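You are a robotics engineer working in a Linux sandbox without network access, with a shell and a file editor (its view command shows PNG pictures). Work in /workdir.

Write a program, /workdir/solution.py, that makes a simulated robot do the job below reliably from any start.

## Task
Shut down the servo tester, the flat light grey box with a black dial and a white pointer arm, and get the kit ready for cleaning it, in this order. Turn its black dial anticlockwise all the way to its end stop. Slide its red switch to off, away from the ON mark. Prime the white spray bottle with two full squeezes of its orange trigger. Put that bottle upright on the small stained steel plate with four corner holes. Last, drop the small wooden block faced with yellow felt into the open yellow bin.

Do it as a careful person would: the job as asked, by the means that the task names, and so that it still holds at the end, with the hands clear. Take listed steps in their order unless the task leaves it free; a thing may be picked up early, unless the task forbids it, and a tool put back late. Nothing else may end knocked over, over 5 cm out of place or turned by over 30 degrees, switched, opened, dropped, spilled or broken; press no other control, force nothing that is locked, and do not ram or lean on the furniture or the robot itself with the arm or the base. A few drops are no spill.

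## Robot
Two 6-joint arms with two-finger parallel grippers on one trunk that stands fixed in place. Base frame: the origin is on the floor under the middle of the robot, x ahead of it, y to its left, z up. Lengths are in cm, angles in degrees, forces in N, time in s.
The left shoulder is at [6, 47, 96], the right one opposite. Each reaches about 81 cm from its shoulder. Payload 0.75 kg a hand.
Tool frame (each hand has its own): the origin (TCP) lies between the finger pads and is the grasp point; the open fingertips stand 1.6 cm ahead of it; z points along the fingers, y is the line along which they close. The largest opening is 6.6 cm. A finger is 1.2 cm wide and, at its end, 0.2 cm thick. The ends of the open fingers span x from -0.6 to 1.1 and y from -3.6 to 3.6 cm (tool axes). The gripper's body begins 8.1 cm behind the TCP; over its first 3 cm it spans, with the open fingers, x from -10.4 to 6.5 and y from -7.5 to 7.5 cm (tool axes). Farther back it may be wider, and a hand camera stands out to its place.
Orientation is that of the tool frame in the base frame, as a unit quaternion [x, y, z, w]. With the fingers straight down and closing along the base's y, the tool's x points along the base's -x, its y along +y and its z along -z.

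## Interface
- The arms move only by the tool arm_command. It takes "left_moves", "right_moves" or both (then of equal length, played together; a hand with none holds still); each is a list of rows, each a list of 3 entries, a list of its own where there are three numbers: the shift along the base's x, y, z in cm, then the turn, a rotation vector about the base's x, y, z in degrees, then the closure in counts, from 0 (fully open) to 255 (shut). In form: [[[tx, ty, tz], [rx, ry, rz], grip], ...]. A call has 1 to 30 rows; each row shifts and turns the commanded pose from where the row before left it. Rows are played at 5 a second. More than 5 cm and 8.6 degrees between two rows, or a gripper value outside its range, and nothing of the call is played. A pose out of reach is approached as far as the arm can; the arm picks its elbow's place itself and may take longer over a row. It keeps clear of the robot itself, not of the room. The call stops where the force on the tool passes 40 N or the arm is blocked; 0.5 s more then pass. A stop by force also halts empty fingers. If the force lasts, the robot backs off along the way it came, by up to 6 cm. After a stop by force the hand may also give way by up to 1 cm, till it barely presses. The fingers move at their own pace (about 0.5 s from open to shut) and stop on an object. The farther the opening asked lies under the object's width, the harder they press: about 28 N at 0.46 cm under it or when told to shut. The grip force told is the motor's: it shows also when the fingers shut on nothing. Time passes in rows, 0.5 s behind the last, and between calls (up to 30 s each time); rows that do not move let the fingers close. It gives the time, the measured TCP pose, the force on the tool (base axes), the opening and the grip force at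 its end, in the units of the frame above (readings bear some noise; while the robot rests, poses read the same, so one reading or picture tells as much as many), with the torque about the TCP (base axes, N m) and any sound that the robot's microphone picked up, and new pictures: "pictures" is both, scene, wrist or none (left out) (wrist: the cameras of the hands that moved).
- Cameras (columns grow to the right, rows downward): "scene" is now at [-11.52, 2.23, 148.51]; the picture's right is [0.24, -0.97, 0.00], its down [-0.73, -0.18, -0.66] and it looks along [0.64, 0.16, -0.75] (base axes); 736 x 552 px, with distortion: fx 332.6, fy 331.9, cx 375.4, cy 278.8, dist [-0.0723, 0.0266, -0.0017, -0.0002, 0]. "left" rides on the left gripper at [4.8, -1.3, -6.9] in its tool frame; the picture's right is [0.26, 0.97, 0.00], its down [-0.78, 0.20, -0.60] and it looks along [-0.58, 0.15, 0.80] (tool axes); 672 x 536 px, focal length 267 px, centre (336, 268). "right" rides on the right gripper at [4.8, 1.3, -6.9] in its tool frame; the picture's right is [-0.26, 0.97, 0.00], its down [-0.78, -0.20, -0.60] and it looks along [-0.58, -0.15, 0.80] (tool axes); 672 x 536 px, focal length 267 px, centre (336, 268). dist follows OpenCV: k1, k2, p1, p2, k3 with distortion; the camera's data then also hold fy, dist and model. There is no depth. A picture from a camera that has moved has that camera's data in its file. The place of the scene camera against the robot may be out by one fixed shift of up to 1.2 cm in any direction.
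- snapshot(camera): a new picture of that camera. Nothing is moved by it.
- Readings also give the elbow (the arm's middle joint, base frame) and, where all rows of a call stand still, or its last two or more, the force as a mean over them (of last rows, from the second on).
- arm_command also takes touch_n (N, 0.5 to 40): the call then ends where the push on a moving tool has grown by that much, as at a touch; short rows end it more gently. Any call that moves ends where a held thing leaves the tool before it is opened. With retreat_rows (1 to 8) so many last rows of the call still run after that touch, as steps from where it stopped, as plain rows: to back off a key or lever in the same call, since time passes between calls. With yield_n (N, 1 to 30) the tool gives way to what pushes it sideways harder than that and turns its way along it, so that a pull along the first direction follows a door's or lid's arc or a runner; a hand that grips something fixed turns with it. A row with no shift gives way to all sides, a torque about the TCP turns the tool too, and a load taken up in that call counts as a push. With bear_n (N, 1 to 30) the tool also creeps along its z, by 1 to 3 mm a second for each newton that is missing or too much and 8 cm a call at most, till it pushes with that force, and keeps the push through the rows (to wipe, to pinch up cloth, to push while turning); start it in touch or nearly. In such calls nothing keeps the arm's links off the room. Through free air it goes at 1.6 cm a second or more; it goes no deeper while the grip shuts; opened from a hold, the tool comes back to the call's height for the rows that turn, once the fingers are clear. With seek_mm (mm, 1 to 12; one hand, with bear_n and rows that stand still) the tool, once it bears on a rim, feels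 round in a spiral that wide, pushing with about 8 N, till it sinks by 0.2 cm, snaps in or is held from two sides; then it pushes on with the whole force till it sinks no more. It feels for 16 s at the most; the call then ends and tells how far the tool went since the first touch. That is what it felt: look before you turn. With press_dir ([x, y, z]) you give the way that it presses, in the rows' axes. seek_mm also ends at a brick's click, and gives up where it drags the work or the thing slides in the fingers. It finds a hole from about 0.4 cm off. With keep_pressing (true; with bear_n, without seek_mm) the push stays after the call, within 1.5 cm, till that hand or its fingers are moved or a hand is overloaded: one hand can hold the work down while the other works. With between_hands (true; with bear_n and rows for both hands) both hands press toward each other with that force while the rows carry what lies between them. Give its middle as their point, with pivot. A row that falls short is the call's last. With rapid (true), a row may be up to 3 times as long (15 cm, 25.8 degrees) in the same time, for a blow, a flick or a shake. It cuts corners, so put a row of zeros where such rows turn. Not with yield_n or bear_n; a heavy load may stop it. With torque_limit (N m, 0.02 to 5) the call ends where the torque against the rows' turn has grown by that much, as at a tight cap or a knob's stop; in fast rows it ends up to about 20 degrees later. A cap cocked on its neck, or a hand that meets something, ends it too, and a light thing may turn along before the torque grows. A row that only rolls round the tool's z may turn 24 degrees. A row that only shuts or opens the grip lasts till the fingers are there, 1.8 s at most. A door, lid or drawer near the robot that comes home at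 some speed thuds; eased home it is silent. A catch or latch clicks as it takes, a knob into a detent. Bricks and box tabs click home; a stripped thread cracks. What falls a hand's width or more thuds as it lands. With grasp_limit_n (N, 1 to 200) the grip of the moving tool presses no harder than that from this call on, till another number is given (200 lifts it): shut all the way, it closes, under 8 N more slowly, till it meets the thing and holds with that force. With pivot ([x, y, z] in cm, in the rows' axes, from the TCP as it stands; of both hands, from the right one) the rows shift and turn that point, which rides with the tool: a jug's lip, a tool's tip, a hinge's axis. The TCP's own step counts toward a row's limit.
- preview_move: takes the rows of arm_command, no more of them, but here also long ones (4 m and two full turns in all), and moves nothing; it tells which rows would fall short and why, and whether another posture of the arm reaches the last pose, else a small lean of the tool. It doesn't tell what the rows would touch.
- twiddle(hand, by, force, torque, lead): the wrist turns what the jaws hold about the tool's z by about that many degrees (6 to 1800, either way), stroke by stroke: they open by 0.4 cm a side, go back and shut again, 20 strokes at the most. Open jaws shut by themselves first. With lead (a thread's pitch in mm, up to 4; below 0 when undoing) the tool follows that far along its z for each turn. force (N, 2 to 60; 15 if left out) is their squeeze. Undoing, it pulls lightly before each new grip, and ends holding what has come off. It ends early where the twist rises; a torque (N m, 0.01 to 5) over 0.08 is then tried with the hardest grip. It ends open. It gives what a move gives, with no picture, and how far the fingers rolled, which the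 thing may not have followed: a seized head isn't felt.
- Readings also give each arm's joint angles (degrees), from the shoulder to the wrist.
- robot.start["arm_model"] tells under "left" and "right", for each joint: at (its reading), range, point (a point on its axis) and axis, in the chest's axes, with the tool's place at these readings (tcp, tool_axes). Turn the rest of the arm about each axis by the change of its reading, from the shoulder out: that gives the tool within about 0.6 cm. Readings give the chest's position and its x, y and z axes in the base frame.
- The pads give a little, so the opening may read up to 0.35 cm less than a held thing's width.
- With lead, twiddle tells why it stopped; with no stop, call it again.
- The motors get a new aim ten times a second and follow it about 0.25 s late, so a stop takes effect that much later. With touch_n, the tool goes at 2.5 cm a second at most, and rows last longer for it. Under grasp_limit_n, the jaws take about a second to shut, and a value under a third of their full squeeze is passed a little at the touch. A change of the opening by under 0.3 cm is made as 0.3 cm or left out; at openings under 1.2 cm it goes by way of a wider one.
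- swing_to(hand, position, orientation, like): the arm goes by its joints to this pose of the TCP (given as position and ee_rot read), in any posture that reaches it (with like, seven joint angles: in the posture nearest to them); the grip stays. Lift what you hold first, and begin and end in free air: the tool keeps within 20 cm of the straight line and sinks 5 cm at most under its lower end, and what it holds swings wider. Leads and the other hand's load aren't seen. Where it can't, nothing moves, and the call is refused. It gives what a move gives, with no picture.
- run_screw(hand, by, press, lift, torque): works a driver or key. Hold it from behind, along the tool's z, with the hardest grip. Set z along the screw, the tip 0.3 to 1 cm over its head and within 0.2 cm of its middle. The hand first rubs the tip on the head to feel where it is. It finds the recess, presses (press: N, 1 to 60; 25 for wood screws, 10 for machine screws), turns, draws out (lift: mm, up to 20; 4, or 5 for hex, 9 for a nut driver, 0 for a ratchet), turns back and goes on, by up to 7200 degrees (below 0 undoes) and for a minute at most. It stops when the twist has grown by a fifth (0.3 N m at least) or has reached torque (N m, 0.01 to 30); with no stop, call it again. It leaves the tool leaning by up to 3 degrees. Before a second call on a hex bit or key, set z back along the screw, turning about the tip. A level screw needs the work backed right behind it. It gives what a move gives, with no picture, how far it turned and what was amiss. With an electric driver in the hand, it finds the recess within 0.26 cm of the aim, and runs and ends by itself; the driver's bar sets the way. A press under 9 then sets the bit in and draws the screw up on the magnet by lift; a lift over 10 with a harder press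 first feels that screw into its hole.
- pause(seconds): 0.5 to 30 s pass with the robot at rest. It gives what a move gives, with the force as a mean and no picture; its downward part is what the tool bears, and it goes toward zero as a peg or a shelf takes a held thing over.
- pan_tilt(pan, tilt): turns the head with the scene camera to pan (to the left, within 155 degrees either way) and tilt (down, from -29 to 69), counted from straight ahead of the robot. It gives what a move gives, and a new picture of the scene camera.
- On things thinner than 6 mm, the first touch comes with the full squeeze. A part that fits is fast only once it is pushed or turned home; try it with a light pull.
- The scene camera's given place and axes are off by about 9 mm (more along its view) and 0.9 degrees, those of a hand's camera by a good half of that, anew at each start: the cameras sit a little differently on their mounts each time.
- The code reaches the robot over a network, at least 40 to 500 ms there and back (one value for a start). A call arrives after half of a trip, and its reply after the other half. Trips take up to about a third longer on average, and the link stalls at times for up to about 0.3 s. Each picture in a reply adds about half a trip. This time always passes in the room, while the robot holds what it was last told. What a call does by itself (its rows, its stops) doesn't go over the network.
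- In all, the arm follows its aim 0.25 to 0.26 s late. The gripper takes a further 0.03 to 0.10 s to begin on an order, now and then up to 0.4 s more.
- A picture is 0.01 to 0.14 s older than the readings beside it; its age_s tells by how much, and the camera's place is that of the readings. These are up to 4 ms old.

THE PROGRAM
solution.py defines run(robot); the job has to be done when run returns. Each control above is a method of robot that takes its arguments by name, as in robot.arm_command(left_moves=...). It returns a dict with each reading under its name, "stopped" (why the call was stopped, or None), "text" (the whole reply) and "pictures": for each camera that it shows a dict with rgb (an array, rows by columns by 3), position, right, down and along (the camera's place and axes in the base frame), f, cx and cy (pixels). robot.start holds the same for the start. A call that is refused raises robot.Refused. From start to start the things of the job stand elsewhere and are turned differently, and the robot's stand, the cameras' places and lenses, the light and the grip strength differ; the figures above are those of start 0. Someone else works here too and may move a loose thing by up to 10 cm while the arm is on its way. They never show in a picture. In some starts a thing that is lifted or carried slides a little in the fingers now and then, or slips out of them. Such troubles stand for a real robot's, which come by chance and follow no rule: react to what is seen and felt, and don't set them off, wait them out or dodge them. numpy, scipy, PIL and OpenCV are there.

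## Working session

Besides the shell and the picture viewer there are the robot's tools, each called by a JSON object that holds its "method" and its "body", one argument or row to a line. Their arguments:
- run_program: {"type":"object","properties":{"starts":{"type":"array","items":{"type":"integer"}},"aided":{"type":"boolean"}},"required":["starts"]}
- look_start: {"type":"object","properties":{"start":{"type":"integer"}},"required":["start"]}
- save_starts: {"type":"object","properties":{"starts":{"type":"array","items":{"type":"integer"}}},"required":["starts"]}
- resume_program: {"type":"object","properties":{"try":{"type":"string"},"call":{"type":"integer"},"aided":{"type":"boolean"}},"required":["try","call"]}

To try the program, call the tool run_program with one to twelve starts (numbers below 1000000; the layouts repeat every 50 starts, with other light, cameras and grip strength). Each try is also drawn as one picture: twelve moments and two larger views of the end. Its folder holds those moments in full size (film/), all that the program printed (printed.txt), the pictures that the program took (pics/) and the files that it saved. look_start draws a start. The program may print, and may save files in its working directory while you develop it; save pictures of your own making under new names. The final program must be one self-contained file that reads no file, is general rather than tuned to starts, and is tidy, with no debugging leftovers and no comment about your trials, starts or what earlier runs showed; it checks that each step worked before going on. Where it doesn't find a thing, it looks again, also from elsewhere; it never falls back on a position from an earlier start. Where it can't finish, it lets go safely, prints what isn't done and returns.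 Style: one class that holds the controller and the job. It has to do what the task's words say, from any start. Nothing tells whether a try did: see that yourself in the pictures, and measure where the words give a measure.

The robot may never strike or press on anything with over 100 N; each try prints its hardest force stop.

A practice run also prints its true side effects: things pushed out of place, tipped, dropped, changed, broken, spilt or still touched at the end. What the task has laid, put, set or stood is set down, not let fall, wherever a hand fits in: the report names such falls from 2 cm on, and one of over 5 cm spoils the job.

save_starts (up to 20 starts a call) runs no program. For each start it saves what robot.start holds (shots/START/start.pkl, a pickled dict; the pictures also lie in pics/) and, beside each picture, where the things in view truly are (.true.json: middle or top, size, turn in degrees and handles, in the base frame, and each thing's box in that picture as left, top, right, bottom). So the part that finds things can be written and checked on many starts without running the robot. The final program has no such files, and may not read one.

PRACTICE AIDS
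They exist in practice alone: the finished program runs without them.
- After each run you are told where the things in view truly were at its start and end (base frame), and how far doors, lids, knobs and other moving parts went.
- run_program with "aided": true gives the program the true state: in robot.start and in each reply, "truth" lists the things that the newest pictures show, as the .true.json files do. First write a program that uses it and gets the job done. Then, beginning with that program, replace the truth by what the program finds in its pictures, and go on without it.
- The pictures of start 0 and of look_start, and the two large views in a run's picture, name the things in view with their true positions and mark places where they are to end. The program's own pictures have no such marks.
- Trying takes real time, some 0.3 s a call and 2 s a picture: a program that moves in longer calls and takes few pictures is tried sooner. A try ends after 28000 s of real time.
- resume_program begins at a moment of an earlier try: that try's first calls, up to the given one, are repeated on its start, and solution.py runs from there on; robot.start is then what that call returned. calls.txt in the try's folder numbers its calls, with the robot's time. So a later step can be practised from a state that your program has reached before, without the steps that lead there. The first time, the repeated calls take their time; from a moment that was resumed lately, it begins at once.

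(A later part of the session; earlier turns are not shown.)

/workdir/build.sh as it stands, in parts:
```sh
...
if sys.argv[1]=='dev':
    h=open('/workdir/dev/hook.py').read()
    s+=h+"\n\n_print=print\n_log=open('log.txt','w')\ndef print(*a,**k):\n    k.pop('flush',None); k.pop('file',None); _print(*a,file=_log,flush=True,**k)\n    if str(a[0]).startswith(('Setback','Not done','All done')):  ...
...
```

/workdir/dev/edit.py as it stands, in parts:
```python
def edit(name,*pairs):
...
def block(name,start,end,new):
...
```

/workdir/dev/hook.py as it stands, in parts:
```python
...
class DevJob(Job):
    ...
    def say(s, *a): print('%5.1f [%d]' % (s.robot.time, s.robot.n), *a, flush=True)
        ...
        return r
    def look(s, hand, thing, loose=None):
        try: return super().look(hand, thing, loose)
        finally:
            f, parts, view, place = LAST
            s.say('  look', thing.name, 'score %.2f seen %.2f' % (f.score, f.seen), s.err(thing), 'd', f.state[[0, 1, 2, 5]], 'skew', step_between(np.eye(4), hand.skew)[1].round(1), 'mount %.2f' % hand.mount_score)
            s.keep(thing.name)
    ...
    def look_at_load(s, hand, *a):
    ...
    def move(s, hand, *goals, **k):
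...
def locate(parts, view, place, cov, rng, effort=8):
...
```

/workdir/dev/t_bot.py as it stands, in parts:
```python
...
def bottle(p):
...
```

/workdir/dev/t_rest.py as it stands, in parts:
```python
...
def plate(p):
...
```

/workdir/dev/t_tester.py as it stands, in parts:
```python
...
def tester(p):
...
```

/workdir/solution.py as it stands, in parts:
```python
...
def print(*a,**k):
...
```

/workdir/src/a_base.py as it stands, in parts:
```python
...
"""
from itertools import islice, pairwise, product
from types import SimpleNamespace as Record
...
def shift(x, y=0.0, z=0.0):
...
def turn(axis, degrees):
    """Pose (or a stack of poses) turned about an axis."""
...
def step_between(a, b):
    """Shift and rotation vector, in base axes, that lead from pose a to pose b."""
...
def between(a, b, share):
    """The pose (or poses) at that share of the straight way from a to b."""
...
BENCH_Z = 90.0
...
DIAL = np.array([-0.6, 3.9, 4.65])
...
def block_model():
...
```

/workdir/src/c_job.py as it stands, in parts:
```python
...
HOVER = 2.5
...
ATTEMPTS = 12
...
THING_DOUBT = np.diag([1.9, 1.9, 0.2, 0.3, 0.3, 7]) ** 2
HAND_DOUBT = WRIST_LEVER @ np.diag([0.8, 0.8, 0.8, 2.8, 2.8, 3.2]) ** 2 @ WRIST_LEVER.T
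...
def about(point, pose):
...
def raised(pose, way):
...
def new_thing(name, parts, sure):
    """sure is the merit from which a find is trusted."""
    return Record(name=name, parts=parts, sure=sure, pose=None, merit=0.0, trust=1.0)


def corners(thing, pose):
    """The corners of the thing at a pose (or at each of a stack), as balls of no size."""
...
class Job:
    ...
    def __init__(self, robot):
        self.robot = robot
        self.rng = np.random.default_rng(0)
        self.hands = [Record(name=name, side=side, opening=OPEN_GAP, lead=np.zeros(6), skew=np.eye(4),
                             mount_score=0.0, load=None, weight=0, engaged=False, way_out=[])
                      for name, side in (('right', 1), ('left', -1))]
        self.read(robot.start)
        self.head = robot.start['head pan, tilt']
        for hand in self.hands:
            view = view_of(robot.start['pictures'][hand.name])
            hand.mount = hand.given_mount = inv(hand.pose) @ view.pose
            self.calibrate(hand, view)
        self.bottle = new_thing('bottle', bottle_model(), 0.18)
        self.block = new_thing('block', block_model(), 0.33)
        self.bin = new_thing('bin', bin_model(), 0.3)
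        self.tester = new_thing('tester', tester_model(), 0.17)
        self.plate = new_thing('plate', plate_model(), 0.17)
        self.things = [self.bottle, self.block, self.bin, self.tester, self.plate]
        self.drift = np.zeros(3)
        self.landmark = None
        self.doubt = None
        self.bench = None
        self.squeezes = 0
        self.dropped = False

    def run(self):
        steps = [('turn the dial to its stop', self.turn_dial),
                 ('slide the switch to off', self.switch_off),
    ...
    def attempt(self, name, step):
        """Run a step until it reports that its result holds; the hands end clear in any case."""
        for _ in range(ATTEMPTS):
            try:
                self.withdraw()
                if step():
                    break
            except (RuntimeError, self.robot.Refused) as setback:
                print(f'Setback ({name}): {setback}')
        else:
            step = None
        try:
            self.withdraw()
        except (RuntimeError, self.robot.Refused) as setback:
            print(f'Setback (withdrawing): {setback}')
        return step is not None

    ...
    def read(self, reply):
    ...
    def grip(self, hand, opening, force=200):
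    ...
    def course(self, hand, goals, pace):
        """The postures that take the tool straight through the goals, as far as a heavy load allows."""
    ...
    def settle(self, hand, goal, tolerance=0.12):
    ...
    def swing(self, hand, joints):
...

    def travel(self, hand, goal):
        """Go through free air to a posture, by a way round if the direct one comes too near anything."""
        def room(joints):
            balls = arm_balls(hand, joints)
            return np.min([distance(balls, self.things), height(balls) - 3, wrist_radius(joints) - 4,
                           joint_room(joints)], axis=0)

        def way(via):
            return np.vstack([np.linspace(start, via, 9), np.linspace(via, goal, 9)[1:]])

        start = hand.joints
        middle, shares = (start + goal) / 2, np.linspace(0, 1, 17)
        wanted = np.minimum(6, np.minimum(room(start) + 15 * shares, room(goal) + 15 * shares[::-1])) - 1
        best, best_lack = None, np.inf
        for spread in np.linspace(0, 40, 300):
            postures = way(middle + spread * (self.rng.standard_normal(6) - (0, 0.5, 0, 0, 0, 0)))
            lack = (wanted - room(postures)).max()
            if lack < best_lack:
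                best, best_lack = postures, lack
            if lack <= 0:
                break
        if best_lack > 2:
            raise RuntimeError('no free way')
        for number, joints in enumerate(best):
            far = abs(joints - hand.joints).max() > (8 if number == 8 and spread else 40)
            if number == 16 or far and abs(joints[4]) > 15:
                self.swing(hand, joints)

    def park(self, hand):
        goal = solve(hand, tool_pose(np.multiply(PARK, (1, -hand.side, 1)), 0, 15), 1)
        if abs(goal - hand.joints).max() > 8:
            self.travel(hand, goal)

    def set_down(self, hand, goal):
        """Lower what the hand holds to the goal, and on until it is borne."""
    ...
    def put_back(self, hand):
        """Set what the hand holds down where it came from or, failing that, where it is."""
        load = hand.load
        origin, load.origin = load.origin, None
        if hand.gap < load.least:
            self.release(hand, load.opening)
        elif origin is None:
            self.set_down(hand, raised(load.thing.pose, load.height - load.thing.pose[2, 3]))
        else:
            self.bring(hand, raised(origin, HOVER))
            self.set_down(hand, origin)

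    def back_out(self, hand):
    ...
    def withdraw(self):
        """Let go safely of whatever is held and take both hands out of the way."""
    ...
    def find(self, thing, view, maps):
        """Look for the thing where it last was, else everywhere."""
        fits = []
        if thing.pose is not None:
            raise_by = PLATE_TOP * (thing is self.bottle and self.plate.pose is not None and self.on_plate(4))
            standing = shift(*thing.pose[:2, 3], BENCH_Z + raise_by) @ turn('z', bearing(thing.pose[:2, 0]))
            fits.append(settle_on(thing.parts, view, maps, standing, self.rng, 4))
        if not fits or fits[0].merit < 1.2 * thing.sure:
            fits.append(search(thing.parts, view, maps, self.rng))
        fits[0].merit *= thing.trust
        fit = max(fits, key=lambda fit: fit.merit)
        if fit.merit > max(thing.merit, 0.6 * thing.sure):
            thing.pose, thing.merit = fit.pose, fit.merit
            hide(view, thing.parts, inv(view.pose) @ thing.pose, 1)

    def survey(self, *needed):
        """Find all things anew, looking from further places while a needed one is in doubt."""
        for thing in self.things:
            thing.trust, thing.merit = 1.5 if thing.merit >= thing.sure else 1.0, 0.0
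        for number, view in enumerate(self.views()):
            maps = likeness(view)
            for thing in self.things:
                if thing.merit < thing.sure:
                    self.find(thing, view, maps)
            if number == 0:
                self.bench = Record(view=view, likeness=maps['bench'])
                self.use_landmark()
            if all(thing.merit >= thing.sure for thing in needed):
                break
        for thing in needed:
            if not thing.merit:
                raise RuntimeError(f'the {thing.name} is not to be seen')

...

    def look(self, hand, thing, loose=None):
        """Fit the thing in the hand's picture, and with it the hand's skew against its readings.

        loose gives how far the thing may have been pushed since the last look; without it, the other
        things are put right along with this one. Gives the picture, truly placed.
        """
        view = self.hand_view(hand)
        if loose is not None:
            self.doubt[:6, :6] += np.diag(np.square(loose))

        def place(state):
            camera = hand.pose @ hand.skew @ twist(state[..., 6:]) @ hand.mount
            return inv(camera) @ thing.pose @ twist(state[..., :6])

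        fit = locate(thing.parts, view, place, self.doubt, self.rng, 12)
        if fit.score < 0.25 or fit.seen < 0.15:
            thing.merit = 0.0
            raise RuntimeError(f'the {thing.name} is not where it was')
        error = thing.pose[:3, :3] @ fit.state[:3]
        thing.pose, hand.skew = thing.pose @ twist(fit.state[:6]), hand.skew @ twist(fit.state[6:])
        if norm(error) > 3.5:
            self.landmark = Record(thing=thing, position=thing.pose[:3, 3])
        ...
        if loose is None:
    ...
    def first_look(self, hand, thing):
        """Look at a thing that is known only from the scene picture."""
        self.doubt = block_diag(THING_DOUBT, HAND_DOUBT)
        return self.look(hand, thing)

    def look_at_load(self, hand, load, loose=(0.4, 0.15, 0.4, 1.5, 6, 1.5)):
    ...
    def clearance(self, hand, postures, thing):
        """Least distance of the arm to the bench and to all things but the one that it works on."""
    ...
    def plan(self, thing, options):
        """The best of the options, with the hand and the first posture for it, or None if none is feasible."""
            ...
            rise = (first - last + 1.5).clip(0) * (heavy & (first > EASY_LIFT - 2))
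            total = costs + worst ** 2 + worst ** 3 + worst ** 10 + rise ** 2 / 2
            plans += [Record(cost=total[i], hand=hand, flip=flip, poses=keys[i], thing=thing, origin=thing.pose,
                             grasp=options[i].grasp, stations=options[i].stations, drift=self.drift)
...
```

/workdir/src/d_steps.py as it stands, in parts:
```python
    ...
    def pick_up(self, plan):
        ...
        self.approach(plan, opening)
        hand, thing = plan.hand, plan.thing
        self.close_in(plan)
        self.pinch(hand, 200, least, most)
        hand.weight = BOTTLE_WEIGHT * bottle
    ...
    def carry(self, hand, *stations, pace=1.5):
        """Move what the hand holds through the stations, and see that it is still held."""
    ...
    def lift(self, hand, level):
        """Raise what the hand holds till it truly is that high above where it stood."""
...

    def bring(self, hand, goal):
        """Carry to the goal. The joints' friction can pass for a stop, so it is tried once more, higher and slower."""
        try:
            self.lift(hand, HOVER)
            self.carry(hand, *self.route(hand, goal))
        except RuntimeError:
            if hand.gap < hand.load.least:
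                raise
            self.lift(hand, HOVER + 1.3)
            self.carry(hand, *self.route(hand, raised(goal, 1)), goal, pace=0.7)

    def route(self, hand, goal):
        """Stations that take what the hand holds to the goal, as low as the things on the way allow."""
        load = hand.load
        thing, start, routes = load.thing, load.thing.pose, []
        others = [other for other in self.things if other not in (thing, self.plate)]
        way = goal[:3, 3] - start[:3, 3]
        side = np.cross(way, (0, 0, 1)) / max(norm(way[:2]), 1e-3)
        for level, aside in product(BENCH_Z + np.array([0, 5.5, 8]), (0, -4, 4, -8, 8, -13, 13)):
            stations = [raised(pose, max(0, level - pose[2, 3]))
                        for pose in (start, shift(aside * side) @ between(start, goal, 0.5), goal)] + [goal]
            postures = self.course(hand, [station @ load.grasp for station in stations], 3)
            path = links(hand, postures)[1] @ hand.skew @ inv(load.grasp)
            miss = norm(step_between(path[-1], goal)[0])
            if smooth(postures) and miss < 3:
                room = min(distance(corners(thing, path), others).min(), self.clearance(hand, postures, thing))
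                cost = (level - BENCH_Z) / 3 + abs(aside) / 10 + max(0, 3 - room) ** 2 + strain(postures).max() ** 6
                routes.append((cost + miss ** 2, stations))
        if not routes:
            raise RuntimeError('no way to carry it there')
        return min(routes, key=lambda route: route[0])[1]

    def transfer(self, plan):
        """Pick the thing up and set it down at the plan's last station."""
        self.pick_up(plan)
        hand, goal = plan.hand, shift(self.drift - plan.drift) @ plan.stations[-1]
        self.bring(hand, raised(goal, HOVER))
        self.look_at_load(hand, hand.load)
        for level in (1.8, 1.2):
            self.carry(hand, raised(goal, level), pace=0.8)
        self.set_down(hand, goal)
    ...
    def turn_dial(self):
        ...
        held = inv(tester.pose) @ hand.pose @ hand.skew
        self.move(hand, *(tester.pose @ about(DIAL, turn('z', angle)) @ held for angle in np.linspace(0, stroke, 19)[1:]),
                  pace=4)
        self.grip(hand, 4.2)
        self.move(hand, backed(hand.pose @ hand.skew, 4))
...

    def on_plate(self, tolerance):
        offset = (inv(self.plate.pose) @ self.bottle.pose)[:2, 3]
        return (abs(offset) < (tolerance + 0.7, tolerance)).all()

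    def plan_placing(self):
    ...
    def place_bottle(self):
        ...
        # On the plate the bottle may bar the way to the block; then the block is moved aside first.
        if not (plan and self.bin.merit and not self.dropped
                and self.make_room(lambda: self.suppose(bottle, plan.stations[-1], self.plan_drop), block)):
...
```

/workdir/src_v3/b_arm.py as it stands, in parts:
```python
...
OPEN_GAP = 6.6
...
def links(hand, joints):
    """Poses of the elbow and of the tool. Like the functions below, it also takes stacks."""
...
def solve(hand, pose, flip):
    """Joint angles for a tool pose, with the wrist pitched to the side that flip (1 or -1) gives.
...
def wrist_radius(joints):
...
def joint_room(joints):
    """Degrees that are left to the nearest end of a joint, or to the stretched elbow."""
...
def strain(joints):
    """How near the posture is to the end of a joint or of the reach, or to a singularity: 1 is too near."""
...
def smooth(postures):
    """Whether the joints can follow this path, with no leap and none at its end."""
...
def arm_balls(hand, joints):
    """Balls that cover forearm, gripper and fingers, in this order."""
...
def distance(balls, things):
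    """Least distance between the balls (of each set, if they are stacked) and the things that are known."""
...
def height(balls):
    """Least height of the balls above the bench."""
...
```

```bash
cd /workdir && sed -n '86,98p;155,159p' runs/029_start5/log.txt | sed -e 's/err//g; s/  */ /g' | cut -c1-200; sed -n '258,274p' runs/029_start5/calls.txt | cut -c1-200; grep -h " look " runs/029*/log.txt runs/019*/log.txt | awk '{print $4, $6}' | python -c "
import sys,collections,numpy as np
d=collections.defaultdict(list)
for l in sys.stdin:
    try: a,b=l.split(); d[a].append(float(b))
    except: pass
for k,v in d.items(): print(k,len(v),np.percentile(v,[0,5,20,50,90]))"
```

```text
 [166] MOVED bottle [ 67.5 -7. 101.3] > [ 67.9 -6.8 103.7] yaw 137.0 > 137.0 1
199.7 [166] carried, miss [ 0.35 0.22 -0.14] [ 0.35 -0.2 -0. ] q [45.1 53.1] F [-8.4, -5.7, -10.7]
199.7 [166] lifted 2.4 gap 2.55
 [167] MOVED bottle [ 67.9 -6.8 103.7] > [ 68. -6.7 105.2] yaw 137.0 > 137.0 1
200.7 [167] carried, miss [0.13 0.05 0. ] [-0.09 0.07 -0.09] q [45.1 50.4] F [-8.7, -5.7, -10.1]
200.7 [167] lifted 3.8 gap 2.55
Setback (put the bottle on the plate): no way to carry it there
200.7 [167] lifted 3.8 gap 2.55
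 [168] MOVED bottle [ 68. -6.7 105.2] > [ 67.7 -6.6 103.8] yaw 137.0 > 137.0 0
202.2 [168] carried, miss [ 0.19 0.41 -0.05] [-0.09 0.07 0.09] q [45.1 52.8] F [17.9, 14.6, -5.5]
 [169] MOVED bottle [ 67.7 -6.6 103.8] > [ 67.7 -7.3 101.5] yaw 137.0 > 137.0 1
204.2 [169] slow move miss [-0.19 0.24 -0.77] gap 2.55
205.2 [171] load score 0.46 seen 0.74 [-0.11 0.16 0.24 -2.41 0.07 -0.38]
317.9 [258] plan block left flip 1 cost 2.86 heading -83 lean 40 [ 30. 29. 64. 35. 65. -62.] goal [63. 32.]
326.9 [262] look block score 0.42 seen 1.00 (-0.4 -0.5 -0.1 y-3 t0) d [ 0.91 -1.54 -0.13 -1.81] skew [ 2. -3.7 -1.3] mount 0.87
329.6 [265] look block score 0.45 seen 1.00 (-0.4 -0.5 -0.2 y-3 t0) d [ 0.07 0.03 -0.04 0.41] skew [ 2.1 -3.9 -2.1] mount 0.87
331.4 [267] look block score 0.39 seen 1.00 (-0.4 -0.4 -0.2 y-3 t0) d [ 0.04 0.03 -0. -0.14] skew [ 2.3 -3.9 -2.3] mount 0.89
Setback (drop the block into the bin): the hand does not get to its place
258 324.0 s arm_command
259 325.4 s swing_to
260 326.9 s swing_to
261 326.9 s snapshot
262 328.6 s arm_command
263 329.6 s arm_command
264 329.7 s snapshot
265 331.4 s arm_command
266 331.5 s snapshot
267 332.9 s arm_command
268 333.6 s arm_command
269 334.4 s arm_command
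270 335.5 s arm_command
271 337.5 s arm_command
272 339.0 s swing_to
273 340.2 s swing_to
274 340.3 s snapshot
tester 122 [0.12  0.28  0.34  0.415 0.539]
bottle 196 [0.17 0.25 0.41 0.51 0.61]
block 67 [0.14 0.19 0.25 0.34 0.57]
bin 12 [0.5   0.577 0.648 0.775 0.867]
```

```bash
cd /workdir && python - <<'E'
import sys; sys.path.insert(0,'dev')
from edit import *
edit('c_job','''    """sure is the merit from which a find is trusted."""
    return Record(name=name, parts=parts, sure=sure, pose=None, merit=0.0, trust=1.0)
''','''    """sure is the merit from which a find is trusted; wariness grows when a look from near does not bear it out."""
    return Record(name=name, parts=parts, sure=sure, pose=None, merit=0.0, trust=1.0, wariness=1.0)
''',"block_model(), 0.33)","block_model(), 0.35)",
'''        self.bench = None
        self.squeezes = 0
        self.dropped = False
''','''        self.bench = None
        self.latest_plan = None
        self.failed_plans = []
        self.squeezes = 0
        self.block_taken = False
''',
'''        for _ in range(ATTEMPTS):
            try:
                self.withdraw()
''','''        self.failed_plans = []
        for _ in range(ATTEMPTS):
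            self.latest_plan = None
            try:
                self.withdraw()
''','''                print(f'Setback ({name}): {setback}')
''','''                print(f'Setback ({name}): {setback}')
                if self.latest_plan:
                    self.failed_plans.append(self.latest_plan)
''',
'''        hand, thing = plan.hand, plan.thing
        self.grip(hand, OPEN_GAP)
''','''        hand, thing, self.latest_plan = plan.hand, plan.thing, plan
        self.grip(hand, OPEN_GAP)
''',
'''            total = costs + worst ** 2 + worst ** 3 + worst ** 10 + rise ** 2 / 2
''','''            again = sum(np.exp(-(norm(postures[:, 0] - failed.start, axis=1) / 40) ** 2)
                        for failed in self.failed_plans if failed.hand is hand)
            total = costs + worst ** 2 + worst ** 3 + worst ** 10 + rise ** 2 / 2 + 0.8 * again
''')
block('c_job','    def travel(self','    def park(self','''    def free_way(self, hand, goal, least_spread):
        """Postures that lead to the goal, by a way round if the direct one comes too near anything."""
        def room(joints):
            balls = arm_balls(hand, joints)
            return np.min([distance(balls, self.things), height(balls) - 3, wrist_radius(joints) - 4,
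                           joint_room(joints)], axis=0)

        start, shares = hand.joints, np.linspace(0, 1, 17)
        wanted = np.minimum(6, np.minimum(room(start) + 15 * shares, room(goal) + 15 * shares[::-1])) - 1
        best, best_lack = None, np.inf
        for spread in np.linspace(least_spread, 40, 300):
            via = (start + goal) / 2 + spread * (self.rng.standard_normal(6) - (0, 0.5, 0, 0, 0, 0))
            postures = np.vstack([np.linspace(start, via, 9), np.linspace(via, goal, 9)[1:]])
            lack = (wanted - room(postures)).max()
            if lack < best_lack:
                best, best_lack = postures, lack
            if lack <= 0:
                break
        if best_lack > 2:
            raise RuntimeError('no free way')
        for number, joints in enumerate(best):
            far = abs(joints - hand.joints).max() > (8 if number == 8 and spread else 40)
            if number == 16 or far and abs(joints[4]) > 15:
                yield joints

    def travel(self, hand, goal):
        """Go through free air to a posture; if the robot refuses a way, another one is tried."""
        for least_spread in (0, 8, 15, 25):
            with suppress(self.robot.Refused):
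                for joints in self.free_way(hand, goal, least_spread):
                    self.swing(hand, joints)
                return
        raise RuntimeError('the arm finds no way there')

''')
edit('a_base','from itertools import','from contextlib import suppress\nfrom itertools import')
edit('c_job','''            thing.trust, thing.merit = 1.5 if thing.merit >= thing.sure else 1.0, 0.0
''','''            covered = thing is self.plate and self.on_plate(4)
            thing.trust, thing.merit = 1.0 if thing.merit < thing.sure else 2.5 if covered else 1.5, 0.0
''','''                if thing.merit < thing.sure:
                    self.find''','''                if thing.merit < thing.sure * thing.wariness:
                    self.find''','''all(thing.merit >= thing.sure for thing in needed)''','''all(thing.merit >= thing.sure * thing.wariness for thing in needed)''',
'''PLATE_TOP * (thing is self.bottle and self.plate.pose is not None and self.on_plate(4))''','''PLATE_TOP * (thing is self.bottle and self.on_plate(4))''',
'''    def look(self, hand, thing, loose=None):''','''    def look(self, hand, thing, loose=None, least_score=0.24):''',
'''        fit = locate(thing.parts, view, place, self.doubt, self.rng, 12)
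        if fit.score < 0.25 or fit.seen < 0.15:
            thing.merit = 0.0
''','''        fit = locate(thing.parts, view, place, self.doubt, self.rng, 18)
        if fit.score < 0.4:
            fit = max(fit, locate(thing.parts, view, place, self.doubt, self.rng, 36), key=lambda fit: fit.score)
        if fit.score < least_score or fit.seen < 0.15:
            thing.merit, thing.wariness = 0.0, min(1.25 * thing.wariness, 2)
''','''        self.doubt = block_diag(THING_DOUBT, HAND_DOUBT)
        return self.look(hand, thing)
''','''        self.doubt = block_diag(THING_DOUBT * thing.wariness ** 2, HAND_DOUBT)
        self.look(hand, thing, least_score=0.32)
        thing.wariness = 1.0
''')
edit('d_steps','''    def on_plate(self, tolerance):
''','''    def on_plate(self, tolerance):
        if self.plate.pose is None or self.bottle.pose is None:
            return False
''')
s=open('src/d_steps.py').read().replace('self.dropped','self.block_taken'); open('src/d_steps.py','w').write(s)
block('d_steps','    def bring(self','    def transfer(self','''    def bring(self, hand, goal):
        """Carry to the goal, or to that place but turned a little; gives the pose that was taken.

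        The joints' friction can pass for a stop, so it is tried once more, higher and slower.
        """
        try:
            self.lift(hand, HOVER)
            stations = self.route(hand, goal)
            self.carry(hand, *stations)
        except RuntimeError:
            if hand.gap < hand.load.least:
                raise
            self.lift(hand, HOVER + 1.3)
            stations = self.route(hand, raised(goal, 1))
            stations.append(raised(stations[-1], -1))
            self.carry(hand, *stations, pace=0.7)
        return stations[-1]

    def route(self, hand, goal):
        """Stations that take what the hand holds to the goal, as low as the things on the way allow."""
        load = hand.load
        thing, start, routes = load.thing, load.thing.pose, []
        others = [other for other in self.things if other not in (thing, self.plate)]
        way = goal[:3, 3] - start[:3, 3]
        side = np.cross(way, (0, 0, 1)) / max(norm(way[:2]), 1e-3)
        turns = (0, -7, 7, -15, 15, -25, 25)
        for level, aside, angle in product(BENCH_Z + np.array([0, 5.5, 8]), (0, -4, 4, -8, 8, -13, 13), turns):
            end = about(goal[:3, 3], turn('z', angle)) @ goal
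            stations = [raised(pose, max(0, level - pose[2, 3]))
                        for pose in (start, shift(aside * side) @ between(start, end, 0.5), end)] + [end]
            postures = self.course(hand, [station @ load.grasp for station in stations], 3)
            path = links(hand, postures)[1] @ hand.skew @ inv(load.grasp)
            miss = norm(step_between(path[-1], end)[0])
            if smooth(postures) and miss < 3:
                room = min(distance(corners(thing, path), others).min(), self.clearance(hand, postures, thing))
                cost = (level - BENCH_Z) / 3 + abs(aside) / 10 + abs(angle) / 12 + miss ** 2
                routes.append((cost + max(0, 3 - room) ** 2 + strain(postures).max() ** 6, stations))
        if not routes:
            raise RuntimeError('no way to carry it there')
        return min(routes, key=lambda route: route[0])[1]

''')
edit('d_steps','''        self.bring(hand, raised(goal, HOVER))
        self.look_at_load(hand, hand.load)
        for level''','''        goal = raised(self.bring(hand, raised(goal, HOVER)), -HOVER)
        self.look_at_load(hand, hand.load)
        for level''',
'''        self.move(hand, *(tester.pose @ about(DIAL, turn('z', angle)) @ held for angle in np.linspace(0, stroke, 19)[1:]),
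                  pace=4)
''','''        arc = [tester.pose @ about(DIAL, turn('z', angle)) @ held for angle in np.linspace(0, stroke, 19)]
        # The tester is light: pressed down, it stays put while the dial turns.
        self.move(hand, *(raised(pose, -1) for pose in arc), arc[-1], pace=4)
''')
edit('c_job','''            self.bring(hand, raised(origin, HOVER))
            self.set_down(hand, origin)
''','''            self.set_down(hand, raised(self.bring(hand, raised(origin, HOVER)), -HOVER))
''')
s=open('dev/hook.py').read()
s=s.replace('''    def look(s, hand, thing, loose=None):
        try: return super().look(hand, thing, loose)''','''    def settle(s, hand, goal, *a):
        try: super().settle(hand, goal, *a)
        except RuntimeError:
            want = solve(hand, goal @ inv(hand.skew), np.sign(hand.joints[4]))
            s.say('  SETTLE miss', step_between(hand.pose @ hand.skew, goal)[0], 'q', hand.joints, 'dq', want - hand.joints, 'lead', hand.lead, 'F', s.robot.force[hand.name]); raise
    def look(s, hand, thing, *a, **k):
        try: return super().look(hand, thing, *a, **k)''')
s=s.replace("'skew', step_between(np.eye(4), hand.skew)[1].round(1)","'skew', np.concatenate(step_between(np.eye(4), hand.skew)).round(1)")
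open('dev/hook.py','w').write(s)
E
./build.sh dev; OMP_NUM_THREADS=1 python dev/t_plan.py 0 3 5 2>&1 | tail -12 | cut -c1-200
```

```text
1524 lines
3 dial r 0.0 sw r 0.2 trig l 0.1 plate r 0.5 bin l 1.0 1s
5 dial r 2.7 {bottle r 0.7 h75 62,-14>64,-10} sw r 0.8 trig r 0.2 {bottle r 1.5 h75 64,-10>57,-8} plate l 4.0 {block r 6.7 h-22 57,1>56,-0} bin l 4.2 40s
```

{"method": "run_program", "body": {
  "starts": [16,22,24,5,0,7],
  "aided": true
}}

```text
start 16: the program ran to its end; ended at 379 s after 258 calls; force stops 0; side effects: none; picture: runs/030_start16/film.png
truly, at the start (base frame, cm): servo dial middle [57.4, -26.1, 94.3], turned to 80.0 degrees (shut 0.0, open 120.0); servo tester switch middle [55.6, -22.6, 93.8], slid to 1.0 (shut 0.0, open 1.0); flux remover bottle trigger middle [59.7, -14.5, 108.0], turned to -0.0 degrees (shut 0.0, open 20.0); flux remover bottle middle [56.8, -13.5, 101.2], turned 160.0 degrees; steel plate middle [63.2, 6.8, 90.2], turned 4.0 degrees; felt block middle [48.4, 0.9, 91.8], turned -135.0 degrees; parts bin middle [59.6, 39.7, 92.6], turned -133.0 degrees; sanding block middle [54.0, 56.0, 91.5], turned -85.0 degrees; vice screw bar middle [38.6, 77.0, 94.6], turned to 0.0 degrees (shut 0.0, open 200.0); vice jaw middle [46.1, 77.0, 97.0], slid to 0.0 (shut 0.0, open 8.0); sweep key middle [54.5, -29.2, 93.4], slid to -0.0 (shut 0.0, open 0.2); servo tester middle [58.0, -30.0, 92.7], turned -90.0 degrees; servo horn middle [58.6, -34.8, 95.8], turned to 20.1 degrees (shut -70.0, open 70.0)
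truly, at the end (base frame, cm): servo dial middle [56.0, -27.5, 94.3], turned to 0.0 degrees (shut 0.0, open 120.0); servo tester switch middle [53.9, -23.6, 93.8], slid to -0.0 (shut 0.0, open 1.0); flux remover bottle trigger middle [66.0, 3.5, 108.5], turned to -0.0 degrees (shut 0.0, open 20.0); flux remover bottle middle [64.5, 6.2, 101.7], turned 120.0 degrees; steel plate middle [63.2, 6.8, 90.2], turned 4.0 degrees; felt block middle [60.0, 40.0, 92.2], turned 50.0 degrees; parts bin middle [59.5, 39.7, 92.6], turned -133.0 degrees; vice screw bar middle [38.6, 77.0, 94.6], turned to 0.0 degrees (shut 0.0, open 200.0); vice jaw middle [46.1, 77.0, 97.0], slid to 0.0 (shut 0.0, open 8.0); sanding block middle [54.0, 56.0, 91.5], turned -85.0 degrees; servo horn middle [55.5, -35.2, 95.8], turned to -60.0 degrees (shut -70.0, open 70.0); sweep key middle [52.6, -30.1, 93.4], slid to -0.0 (shut 0.0, open 0.2); servo tester middle [55.9, -31.5, 92.7], turned -100.0 degrees
truly, parts that move: servo dial turns from 0 (shut) to 120 (open) degrees: 80 at the start, -0 to 80 on the way, 0 at the end; servo tester switch slides from 0 (shut) to 10 (open) mm: 10 at the start, -0 to 10 on the way, -0 at the end; flux remover bottle trigger turns from 0 (shut) to 20 (open) degrees: -0 at the start, -0 to 20 on the way, -0 at the end; vice screw bar turns from 0 (shut) to 200 (open) degrees: 0 at the start, 0 to 0 on the way, 0 at the end; vice jaw slides from 0 (shut) to 80 (open) mm: 0 at the start, 0 to 0 on the way, 0 at the end; sweep key slides from 0 (shut) to 2 (open) mm: -0 at the start, -0 to -0 on the way, -0 at the end; servo horn turns from -70 (shut) to 70 (open) degrees: 20.1 at the start, -60 to 20.1 on the way, -60 at the end; test key slides from 0 (shut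) to 2 (open) mm: -0 at the start, -0 to -0 on the way, -0 at the end
All done.

start 22: the program ran to its end; ended at 581 s after 433 calls; force stops 0; side effects: spray tipped; spray on the floor; spray was dropped, not set down; picture: runs/030_start22/film.png
truly, at the start (base frame, cm): servo dial middle [57.4, -26.1, 94.3], turned to 80.0 degrees (shut 0.0, open 120.0); servo tester switch middle [55.6, -22.6, 93.8], slid to 1.0 (shut 0.0, open 1.0); flux remover bottle trigger middle [56.7, -0.9, 108.0], turned to -0.0 degrees (shut 0.0, open 20.0); flux remover bottle middle [59.8, -0.8, 101.2], turned 1.0 degrees; steel plate middle [62.0, 12.0, 90.2], turned -90.0 degrees; felt block middle [49.4, 12.1, 91.8], turned 91.0 degrees; parts bin middle [54.1, 35.2, 92.6], turned 46.0 degrees; wire brush middle [51.5, -82.0, 92.0], turned -88.0 degrees
truly, at the end (base frame, cm): servo dial middle [58.6, -26.6, 94.3], turned to 0.0 degrees (shut 0.0, open 120.0); servo tester switch middle [55.6, -23.3, 93.8], slid to -0.0 (shut 0.0, open 1.0); steel plate middle [62.0, 12.0, 90.2], turned -90.0 degrees; felt block middle [49.4, 12.1, 91.8], turned 91.0 degrees; parts bin middle [54.1, 35.2, 92.6], turned 46.0 degrees; sanding block middle [54.0, 56.0, 91.5], turned -85.0 degrees; servo horn middle [60.0, -34.1, 95.8], turned to -60.0 degrees (shut -70.0, open 70.0); sweep key middle [56.0, -29.9, 93.4], slid to -0.0 (shut 0.0, open 0.2)
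truly, parts that move: servo dial turns from 0 (shut) to 120 (open) degrees: 80 at the start, 0 to 80 on the way, 0 at the end; servo tester switch slides from 0 (shut) to 10 (open) mm: 10 at the start, -0 to 10 on the way, -0 at the end; flux remover bottle trigger turns from 0 (shut) to 20 (open) degrees: -0 at the start, -0 to 20 on the way, -0 at the end; servo horn turns from -70 (shut) to 70 (open) degrees: 20 at the start, -60 to 20 on the way, -60 at the end; sweep key slides from 0 (shut) to 2 (open) mm: -0 at the start, -0 to -0 on the way, -0 at the end; vice screw bar turns from 0 (shut) to 200 (open) degrees: 0 at the start, 0 to 0 on the way, 0 at the end; vice jaw slides from 0 (shut) to 80 (open) mm: 0 at the start, 0 to 0 on the way, 0 at the end; test key slides from 0 (shut) to 2 (open) mm: -0 at the start, -0 to -0 on the way, -0 at the end
Setback (put the bottle on the plate): the bottle is not to be seen
Setback (put the bottle on the plate): the bottle is not to be seen
Setback (put the bottle on the plate): the bottle is not to be seen
Setback (put the bottle on the plate): the bottle is not to be seen
Setback (put the bottle on the plate): the bottle is not to be seen
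Setback (put the bottle on the plate): the bottle is not where it was
Setback (put the bottle on the plate): the bottle is not to be seen
Setback (put the bottle on the plate): the bottle is not where it was
Setback (put the bottle on the plate): the bottle is not to be seen
Setback (put the bottle on the plate): the bottle is not where it was
Setback (put the bottle on the plate): the bottle is not to be seen
Setback (put the bottle on the plate): the bottle is not where it was
Not done: put the bottle on the plate; drop the block into the bin; see that the bottle still stands on the plate

start 24: the program ran to its end; ended at 687 s after 422 calls; force stops 0; side effects: none; picture: runs/030_start24/film.png
truly, at the start (base frame, cm): servo dial middle [62.4, -31.1, 94.3], turned to 80.0 degrees (shut 0.0, open 120.0); servo tester switch middle [60.6, -27.6, 93.8], slid to 1.0 (shut 0.0, open 1.0); flux remover bottle trigger middle [70.0, -14.7, 108.0], turned to -0.0 degrees (shut 0.0, open 20.0); flux remover bottle middle [69.4, -11.7, 101.2], turned 102.0 degrees; steel plate middle [65.4, 4.3, 90.2], turned -90.0 degrees; felt block middle [55.3, 0.3, 91.8], turned 89.0 degrees; parts bin middle [58.8, 30.2, 92.6], turned 146.0 degrees; vice screw bar middle [43.6, 72.0, 94.6], turned to 0.0 degrees (shut 0.0, open 200.0); vice jaw middle [51.1, 72.0, 97.0], slid to 0.0 (shut 0.0, open 8.0); sanding block middle [59.0, 51.0, 91.5], turned -85.0 degrees
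truly, at the end (base frame, cm): servo dial middle [62.3, -33.9, 94.3], turned to 0.0 degrees (shut 0.0, open 120.0); servo tester switch middle [58.8, -31.1, 93.8], slid to -0.0 (shut 0.0, open 1.0); flux remover bottle trigger middle [51.6, -7.6, 108.0], turned to -0.0 degrees (shut 0.0, open 20.0); flux remover bottle middle [53.3, -5.1, 101.2], turned 54.0 degrees; steel plate middle [65.4, 4.3, 90.2], turned -90.0 degrees; felt block middle [57.0, 16.2, 91.8], turned -166.0 degrees; parts bin middle [58.8, 30.2, 92.6], turned 146.0 degrees; vice screw bar middle [43.6, 72.0, 94.6], turned to 0.0 degrees (shut 0.0, open 200.0); vice jaw middle [51.1, 72.0, 97.0], slid to 0.0 (shut 0.0, open 8.0); sanding block middle [59.0, 51.0, 91.5], turned -85.0 degrees; sweep key middle [60.1, -37.6, 93.4], slid to -0.0 (shut 0.0, open 0.2); servo horn middle [64.8, -41.2, 95.8], turned to -60.0 degrees (shut -70.0, open 70.0)
truly, parts that move: servo dial turns from 0 (shut) to 120 (open) degrees: 80 at the start, 0 to 80 on the way, 0 at the end; servo tester switch slides from 0 (shut) to 10 (open) mm: 10 at the start, -0 to 10 on the way, -0 at the end; flux remover bottle trigger turns from 0 (shut) to 20 (open) degrees: -0 at the start, -0 to 20 on the way, -0 at the end; vice screw bar turns from 0 (shut) to 200 (open) degrees: 0 at the start, 0 to 0 on the way, 0 at the end; vice jaw slides from 0 (shut) to 80 (open) mm: 0 at the start, 0 to 0 on the way, 0 at the end; servo horn turns from -70 (shut) to 70 (open) degrees: 20 at the start, -60 to 20 on the way, -60 at the end; sweep key slides from 0 (shut) to 2 (open) mm: -0 at the start, -0 to -0 on the way, -0 at the end; test key slides from 0 (shut) to 2 (open) mm: -0 at the start, -0 to -0 on the way, -0 at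 the end
Setback (put the bottle on the plate): no way to carry it there
Setback (put the bottle on the plate): no way to carry it there
Setback (put the bottle on the plate): no hand gets at it
Setback (put the bottle on the plate): no hand gets at it
Setback (put the bottle on the plate): no way to carry it there
Setback (put the bottle on the plate): no way to carry it there
Not done: put the bottle on the plate; drop the block into the bin; see that the bottle still stands on the plate

start 5: the program ran to its end; ended at 401 s after 311 calls; force stops 0; side effects: none; picture: runs/030_start5/film.png
truly, at the start (base frame, cm): servo dial middle [62.4, -26.1, 94.3], turned to 80.0 degrees (shut 0.0, open 120.0); servo tester switch middle [60.6, -22.6, 93.8], slid to 1.0 (shut 0.0, open 1.0); flux remover bottle trigger middle [62.6, -17.5, 108.0], turned to -0.0 degrees (shut 0.0, open 20.0); flux remover bottle middle [62.2, -14.4, 101.2], turned 97.0 degrees; steel plate middle [67.0, 12.0, 90.2], turned -90.0 degrees; felt block middle [56.6, 1.4, 91.8], turned 55.0 degrees; parts bin middle [64.1, 32.5, 92.6], turned -56.0 degrees; sanding block middle [59.0, 56.0, 91.5], turned -85.0 degrees; vice screw bar middle [43.6, 77.0, 94.6], turned to 0.0 degrees (shut 0.0, open 200.0); vice jaw middle [51.1, 77.0, 97.0], slid to 0.0 (shut 0.0, open 8.0); wire brush middle [56.5, -82.0, 92.0], turned -88.0 degrees
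truly, at the end (base frame, cm): servo dial middle [61.4, -26.6, 94.3], turned to 0.0 degrees (shut 0.0, open 120.0); servo tester switch middle [58.4, -23.2, 93.8], slid to -0.0 (shut 0.0, open 1.0); flux remover bottle trigger middle [68.8, 16.3, 108.5], turned to -0.0 degrees (shut 0.0, open 20.0); flux remover bottle middle [67.1, 13.8, 101.7], turned -125.0 degrees; steel plate middle [67.0, 12.0, 90.2], turned -90.0 degrees; felt block middle [64.0, 33.0, 92.2], turned -58.0 degrees; parts bin middle [64.3, 32.6, 92.6], turned -54.0 degrees; vice screw bar middle [43.6, 77.0, 94.6], turned to 0.0 degrees (shut 0.0, open 200.0); vice jaw middle [51.1, 77.0, 97.0], slid to 0.0 (shut 0.0, open 8.0); sanding block middle [59.0, 56.0, 91.5], turned -85.0 degrees
truly, parts that move: servo dial turns from 0 (shut) to 120 (open) degrees: 80 at the start, 0 to 80 on the way, 0 at the end; servo tester switch slides from 0 (shut) to 10 (open) mm: 10 at the start, -0 to 10 on the way, -0 at the end; flux remover bottle trigger turns from 0 (shut) to 20 (open) degrees: -0 at the start, -0 to 20 on the way, -0 at the end; vice screw bar turns from 0 (shut) to 200 (open) degrees: 0 at the start, 0 to 0 on the way, 0 at the end; vice jaw slides from 0 (shut) to 80 (open) mm: 0 at the start, 0 to 0 on the way, 0 at the end; servo horn turns from -70 (shut) to 70 (open) degrees: 20 at the start, -60 to 20 on the way, -60 at the end; sweep key slides from 0 (shut) to 2 (open) mm: -0 at the start, -0 to -0 on the way, -0 at the end; test key slides from 0 (shut) to 2 (open) mm: -0 at the start, -0 to -0 on the way, -0 at the end
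All done.

start 0: the program ran to its end; ended at 218 s after 191 calls; force stops 0; side effects: none; picture: runs/030_start0/film.png
truly, at the start (base frame, cm): servo dial middle [47.4, -26.1, 94.3], turned to 80.0 degrees (shut 0.0, open 120.0); servo tester switch middle [45.6, -22.6, 93.8], slid to 1.0 (shut 0.0, open 1.0); flux remover bottle trigger middle [40.7, -3.9, 108.0], turned to -0.0 degrees (shut 0.0, open 20.0); flux remover bottle middle [43.4, -2.6, 101.2], turned 25.0 degrees; steel plate middle [52.0, 12.0, 90.2], turned -90.0 degrees; felt block middle [38.5, 18.0, 91.8], turned -8.0 degrees; parts bin middle [40.4, 33.9, 92.6], turned -176.0 degrees; sweep key middle [44.5, -29.2, 93.4], slid to -0.0 (shut 0.0, open 0.2); servo tester middle [48.0, -30.0, 92.7], turned -90.0 degrees; servo horn middle [48.6, -34.8, 95.8], turned to 20.1 degrees (shut -70.0, open 70.0)
truly, at the end (base frame, cm): servo dial middle [47.4, -27.1, 94.3], turned to 0.0 degrees (shut 0.0, open 120.0); servo tester switch middle [44.6, -23.6, 93.8], slid to 0.0 (shut 0.0, open 1.0); flux remover bottle trigger middle [49.3, 11.3, 108.5], turned to -0.0 degrees (shut 0.0, open 20.0); flux remover bottle middle [52.0, 12.6, 101.7], turned 25.0 degrees; steel plate middle [52.0, 12.0, 90.2], turned -90.0 degrees; felt block middle [40.5, 33.8, 92.2], turned 4.0 degrees; parts bin middle [40.4, 33.8, 92.6], turned -176.0 degrees; sanding block middle [44.0, 56.0, 91.5], turned -85.0 degrees; vice jaw middle [36.1, 77.0, 97.0], slid to 0.0 (shut 0.0, open 8.0); vice screw bar middle [28.6, 77.0, 94.6], turned to 0.0 degrees (shut 0.0, open 200.0); servo horn middle [48.3, -34.7, 95.8], turned to -60.0 degrees (shut -70.0, open 70.0); sweep key middle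 [44.5, -30.2, 93.4], slid to -0.0 (shut 0.0, open 0.2); servo tester middle [48.0, -31.0, 92.7], turned -90.0 degrees; printed panel middle [57.0, 56.0, 90.6], turned -87.0 degrees; spare fuse middle [63.0, -50.5, 91.8], turned -90.0 degrees; spare fuse middle [63.0, -55.0, 91.8], turned -90.0 degrees
truly, parts that move: servo dial turns from 0 (shut) to 120 (open) degrees: 80 at the start, 0 to 80 on the way, 0 at the end; servo tester switch slides from 0 (shut) to 10 (open) mm: 10 at the start, -0 to 10 on the way, 0 at the end; flux remover bottle trigger turns from 0 (shut) to 20 (open) degrees: -0 at the start, -0 to 20 on the way, -0 at the end; sweep key slides from 0 (shut) to 2 (open) mm: -0 at the start, -0 to -0 on the way, -0 at the end; servo horn turns from -70 (shut) to 70 (open) degrees: 20.1 at the start, -60 to 20.1 on the way, -60 at the end; test key slides from 0 (shut) to 2 (open) mm: -0 at the start, -0 to -0 on the way, -0 at the end; vice jaw slides from 0 (shut) to 80 (open) mm: 0 at the start, 0 to 0 on the way, 0 at the end; vice screw bar turns from 0 (shut) to 200 (open) degrees: 0 at the start, 0 to 0 on the way, 0 at the end
Setback (drop the block into the bin): stopped in row 1 (left hand): the held thing left the tool; the commanded pose is now the measured one
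All done.

start 7: the program ran to its end; ended at 241 s after 188 calls; force stops 0; side effects: none; picture: runs/030_start7/film.png
truly, at the start (base frame, cm): servo dial middle [42.4, -31.1, 94.3], turned to 80.0 degrees (shut 0.0, open 120.0); servo tester switch middle [40.6, -27.6, 93.8], slid to 1.0 (shut 0.0, open 1.0); flux remover bottle trigger middle [46.5, -13.7, 108.0], turned to -0.0 degrees (shut 0.0, open 20.0); flux remover bottle middle [48.7, -15.8, 101.2], turned -44.0 degrees; steel plate middle [43.1, 0.7, 90.2], turned 35.0 degrees; felt block middle [34.0, 16.6, 91.8], turned -35.0 degrees; parts bin middle [47.3, 27.5, 92.6], turned -144.0 degrees; sanding block middle [39.0, 51.0, 91.5], turned -85.0 degrees; sweep key middle [39.5, -34.2, 93.4], slid to -0.0 (shut 0.0, open 0.2); vice jaw middle [31.1, 72.0, 97.0], slid to 0.0 (shut 0.0, open 8.0); servo tester middle [43.0, -35.0, 92.7], turned -90.0 degrees; servo horn middle [43.6, -39.8, 95.8], turned to 20.1 degrees (shut -70.0, open 70.0); vice screw bar middle [23.6, 72.0, 94.6], turned to 0.0 degrees (shut 0.0, open 200.0); printed panel middle [52.0, 51.0, 90.6], turned -87.0 degrees; servo middle [60.6, 53.0, 92.0], turned -96.0 degrees; servo middle [60.6, 60.5, 92.0], turned -88.0 degrees
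truly, at the end (base frame, cm): servo dial middle [42.0, -30.9, 94.3], turned to 0.0 degrees (shut 0.0, open 120.0); servo tester switch middle [39.1, -27.5, 93.8], slid to 0.0 (shut 0.0, open 1.0); flux remover bottle trigger middle [39.9, 3.6, 108.5], turned to -0.0 degrees (shut 0.0, open 20.0); flux remover bottle middle [41.9, 1.3, 101.7], turned -48.0 degrees; steel plate middle [43.1, 0.7, 90.2], turned 35.0 degrees; felt block middle [47.2, 27.5, 92.2], turned 38.0 degrees; parts bin middle [47.3, 27.5, 92.6], turned -145.0 degrees; sanding block middle [39.0, 51.0, 91.5], turned -85.0 degrees; vice jaw middle [31.1, 72.0, 97.0], slid to 0.0 (shut 0.0, open 8.0); servo horn middle [43.1, -38.5, 95.8], turned to -60.0 degrees (shut -70.0, open 70.0); vice screw bar middle [23.6, 72.0, 94.6], turned to 0.0 degrees (shut 0.0, open 200.0); sweep key middle [39.2, -34.1, 93.4], slid to -0.0 (shut 0.0, open 0.2); servo tester middle [42.7, -34.8, 92.7], turned -88.0 degrees; printed panel middle [52.0, 51.0, 90.6], turned -87.0 degrees; test key middle [57.9, -46.0, 93.0], slid to -0.0 (shut 0.0, open 0.2); spare fuse middle [58.0, -55.5, 91.8], turned -90.0 degrees
truly, parts that move: servo dial turns from 0 (shut) to 120 (open) degrees: 80 at the start, 0 to 80.5 on the way, 0 at the end; servo tester switch slides from 0 (shut) to 10 (open) mm: 10 at the start, -0 to 10 on the way, 0 at the end; flux remover bottle trigger turns from 0 (shut) to 20 (open) degrees: -0 at the start, -0 to 20 on the way, -0 at the end; sweep key slides from 0 (shut) to 2 (open) mm: -0 at the start, -0 to -0 on the way, -0 at the end; vice jaw slides from 0 (shut) to 80 (open) mm: 0 at the start, 0 to 0 on the way, 0 at the end; servo horn turns from -70 (shut) to 70 (open) degrees: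 20.1 at the start, -60 to 20.3 on the way, -60 at the end; vice screw bar turns from 0 (shut) to 200 (open) degrees: 0 at the start, 0 to 0 on the way, 0 at the end; test key slides from 0 (shut) to 2 (open) mm: -0 at the start, -0 to -0 on the way, -0 at the end
All done.
```

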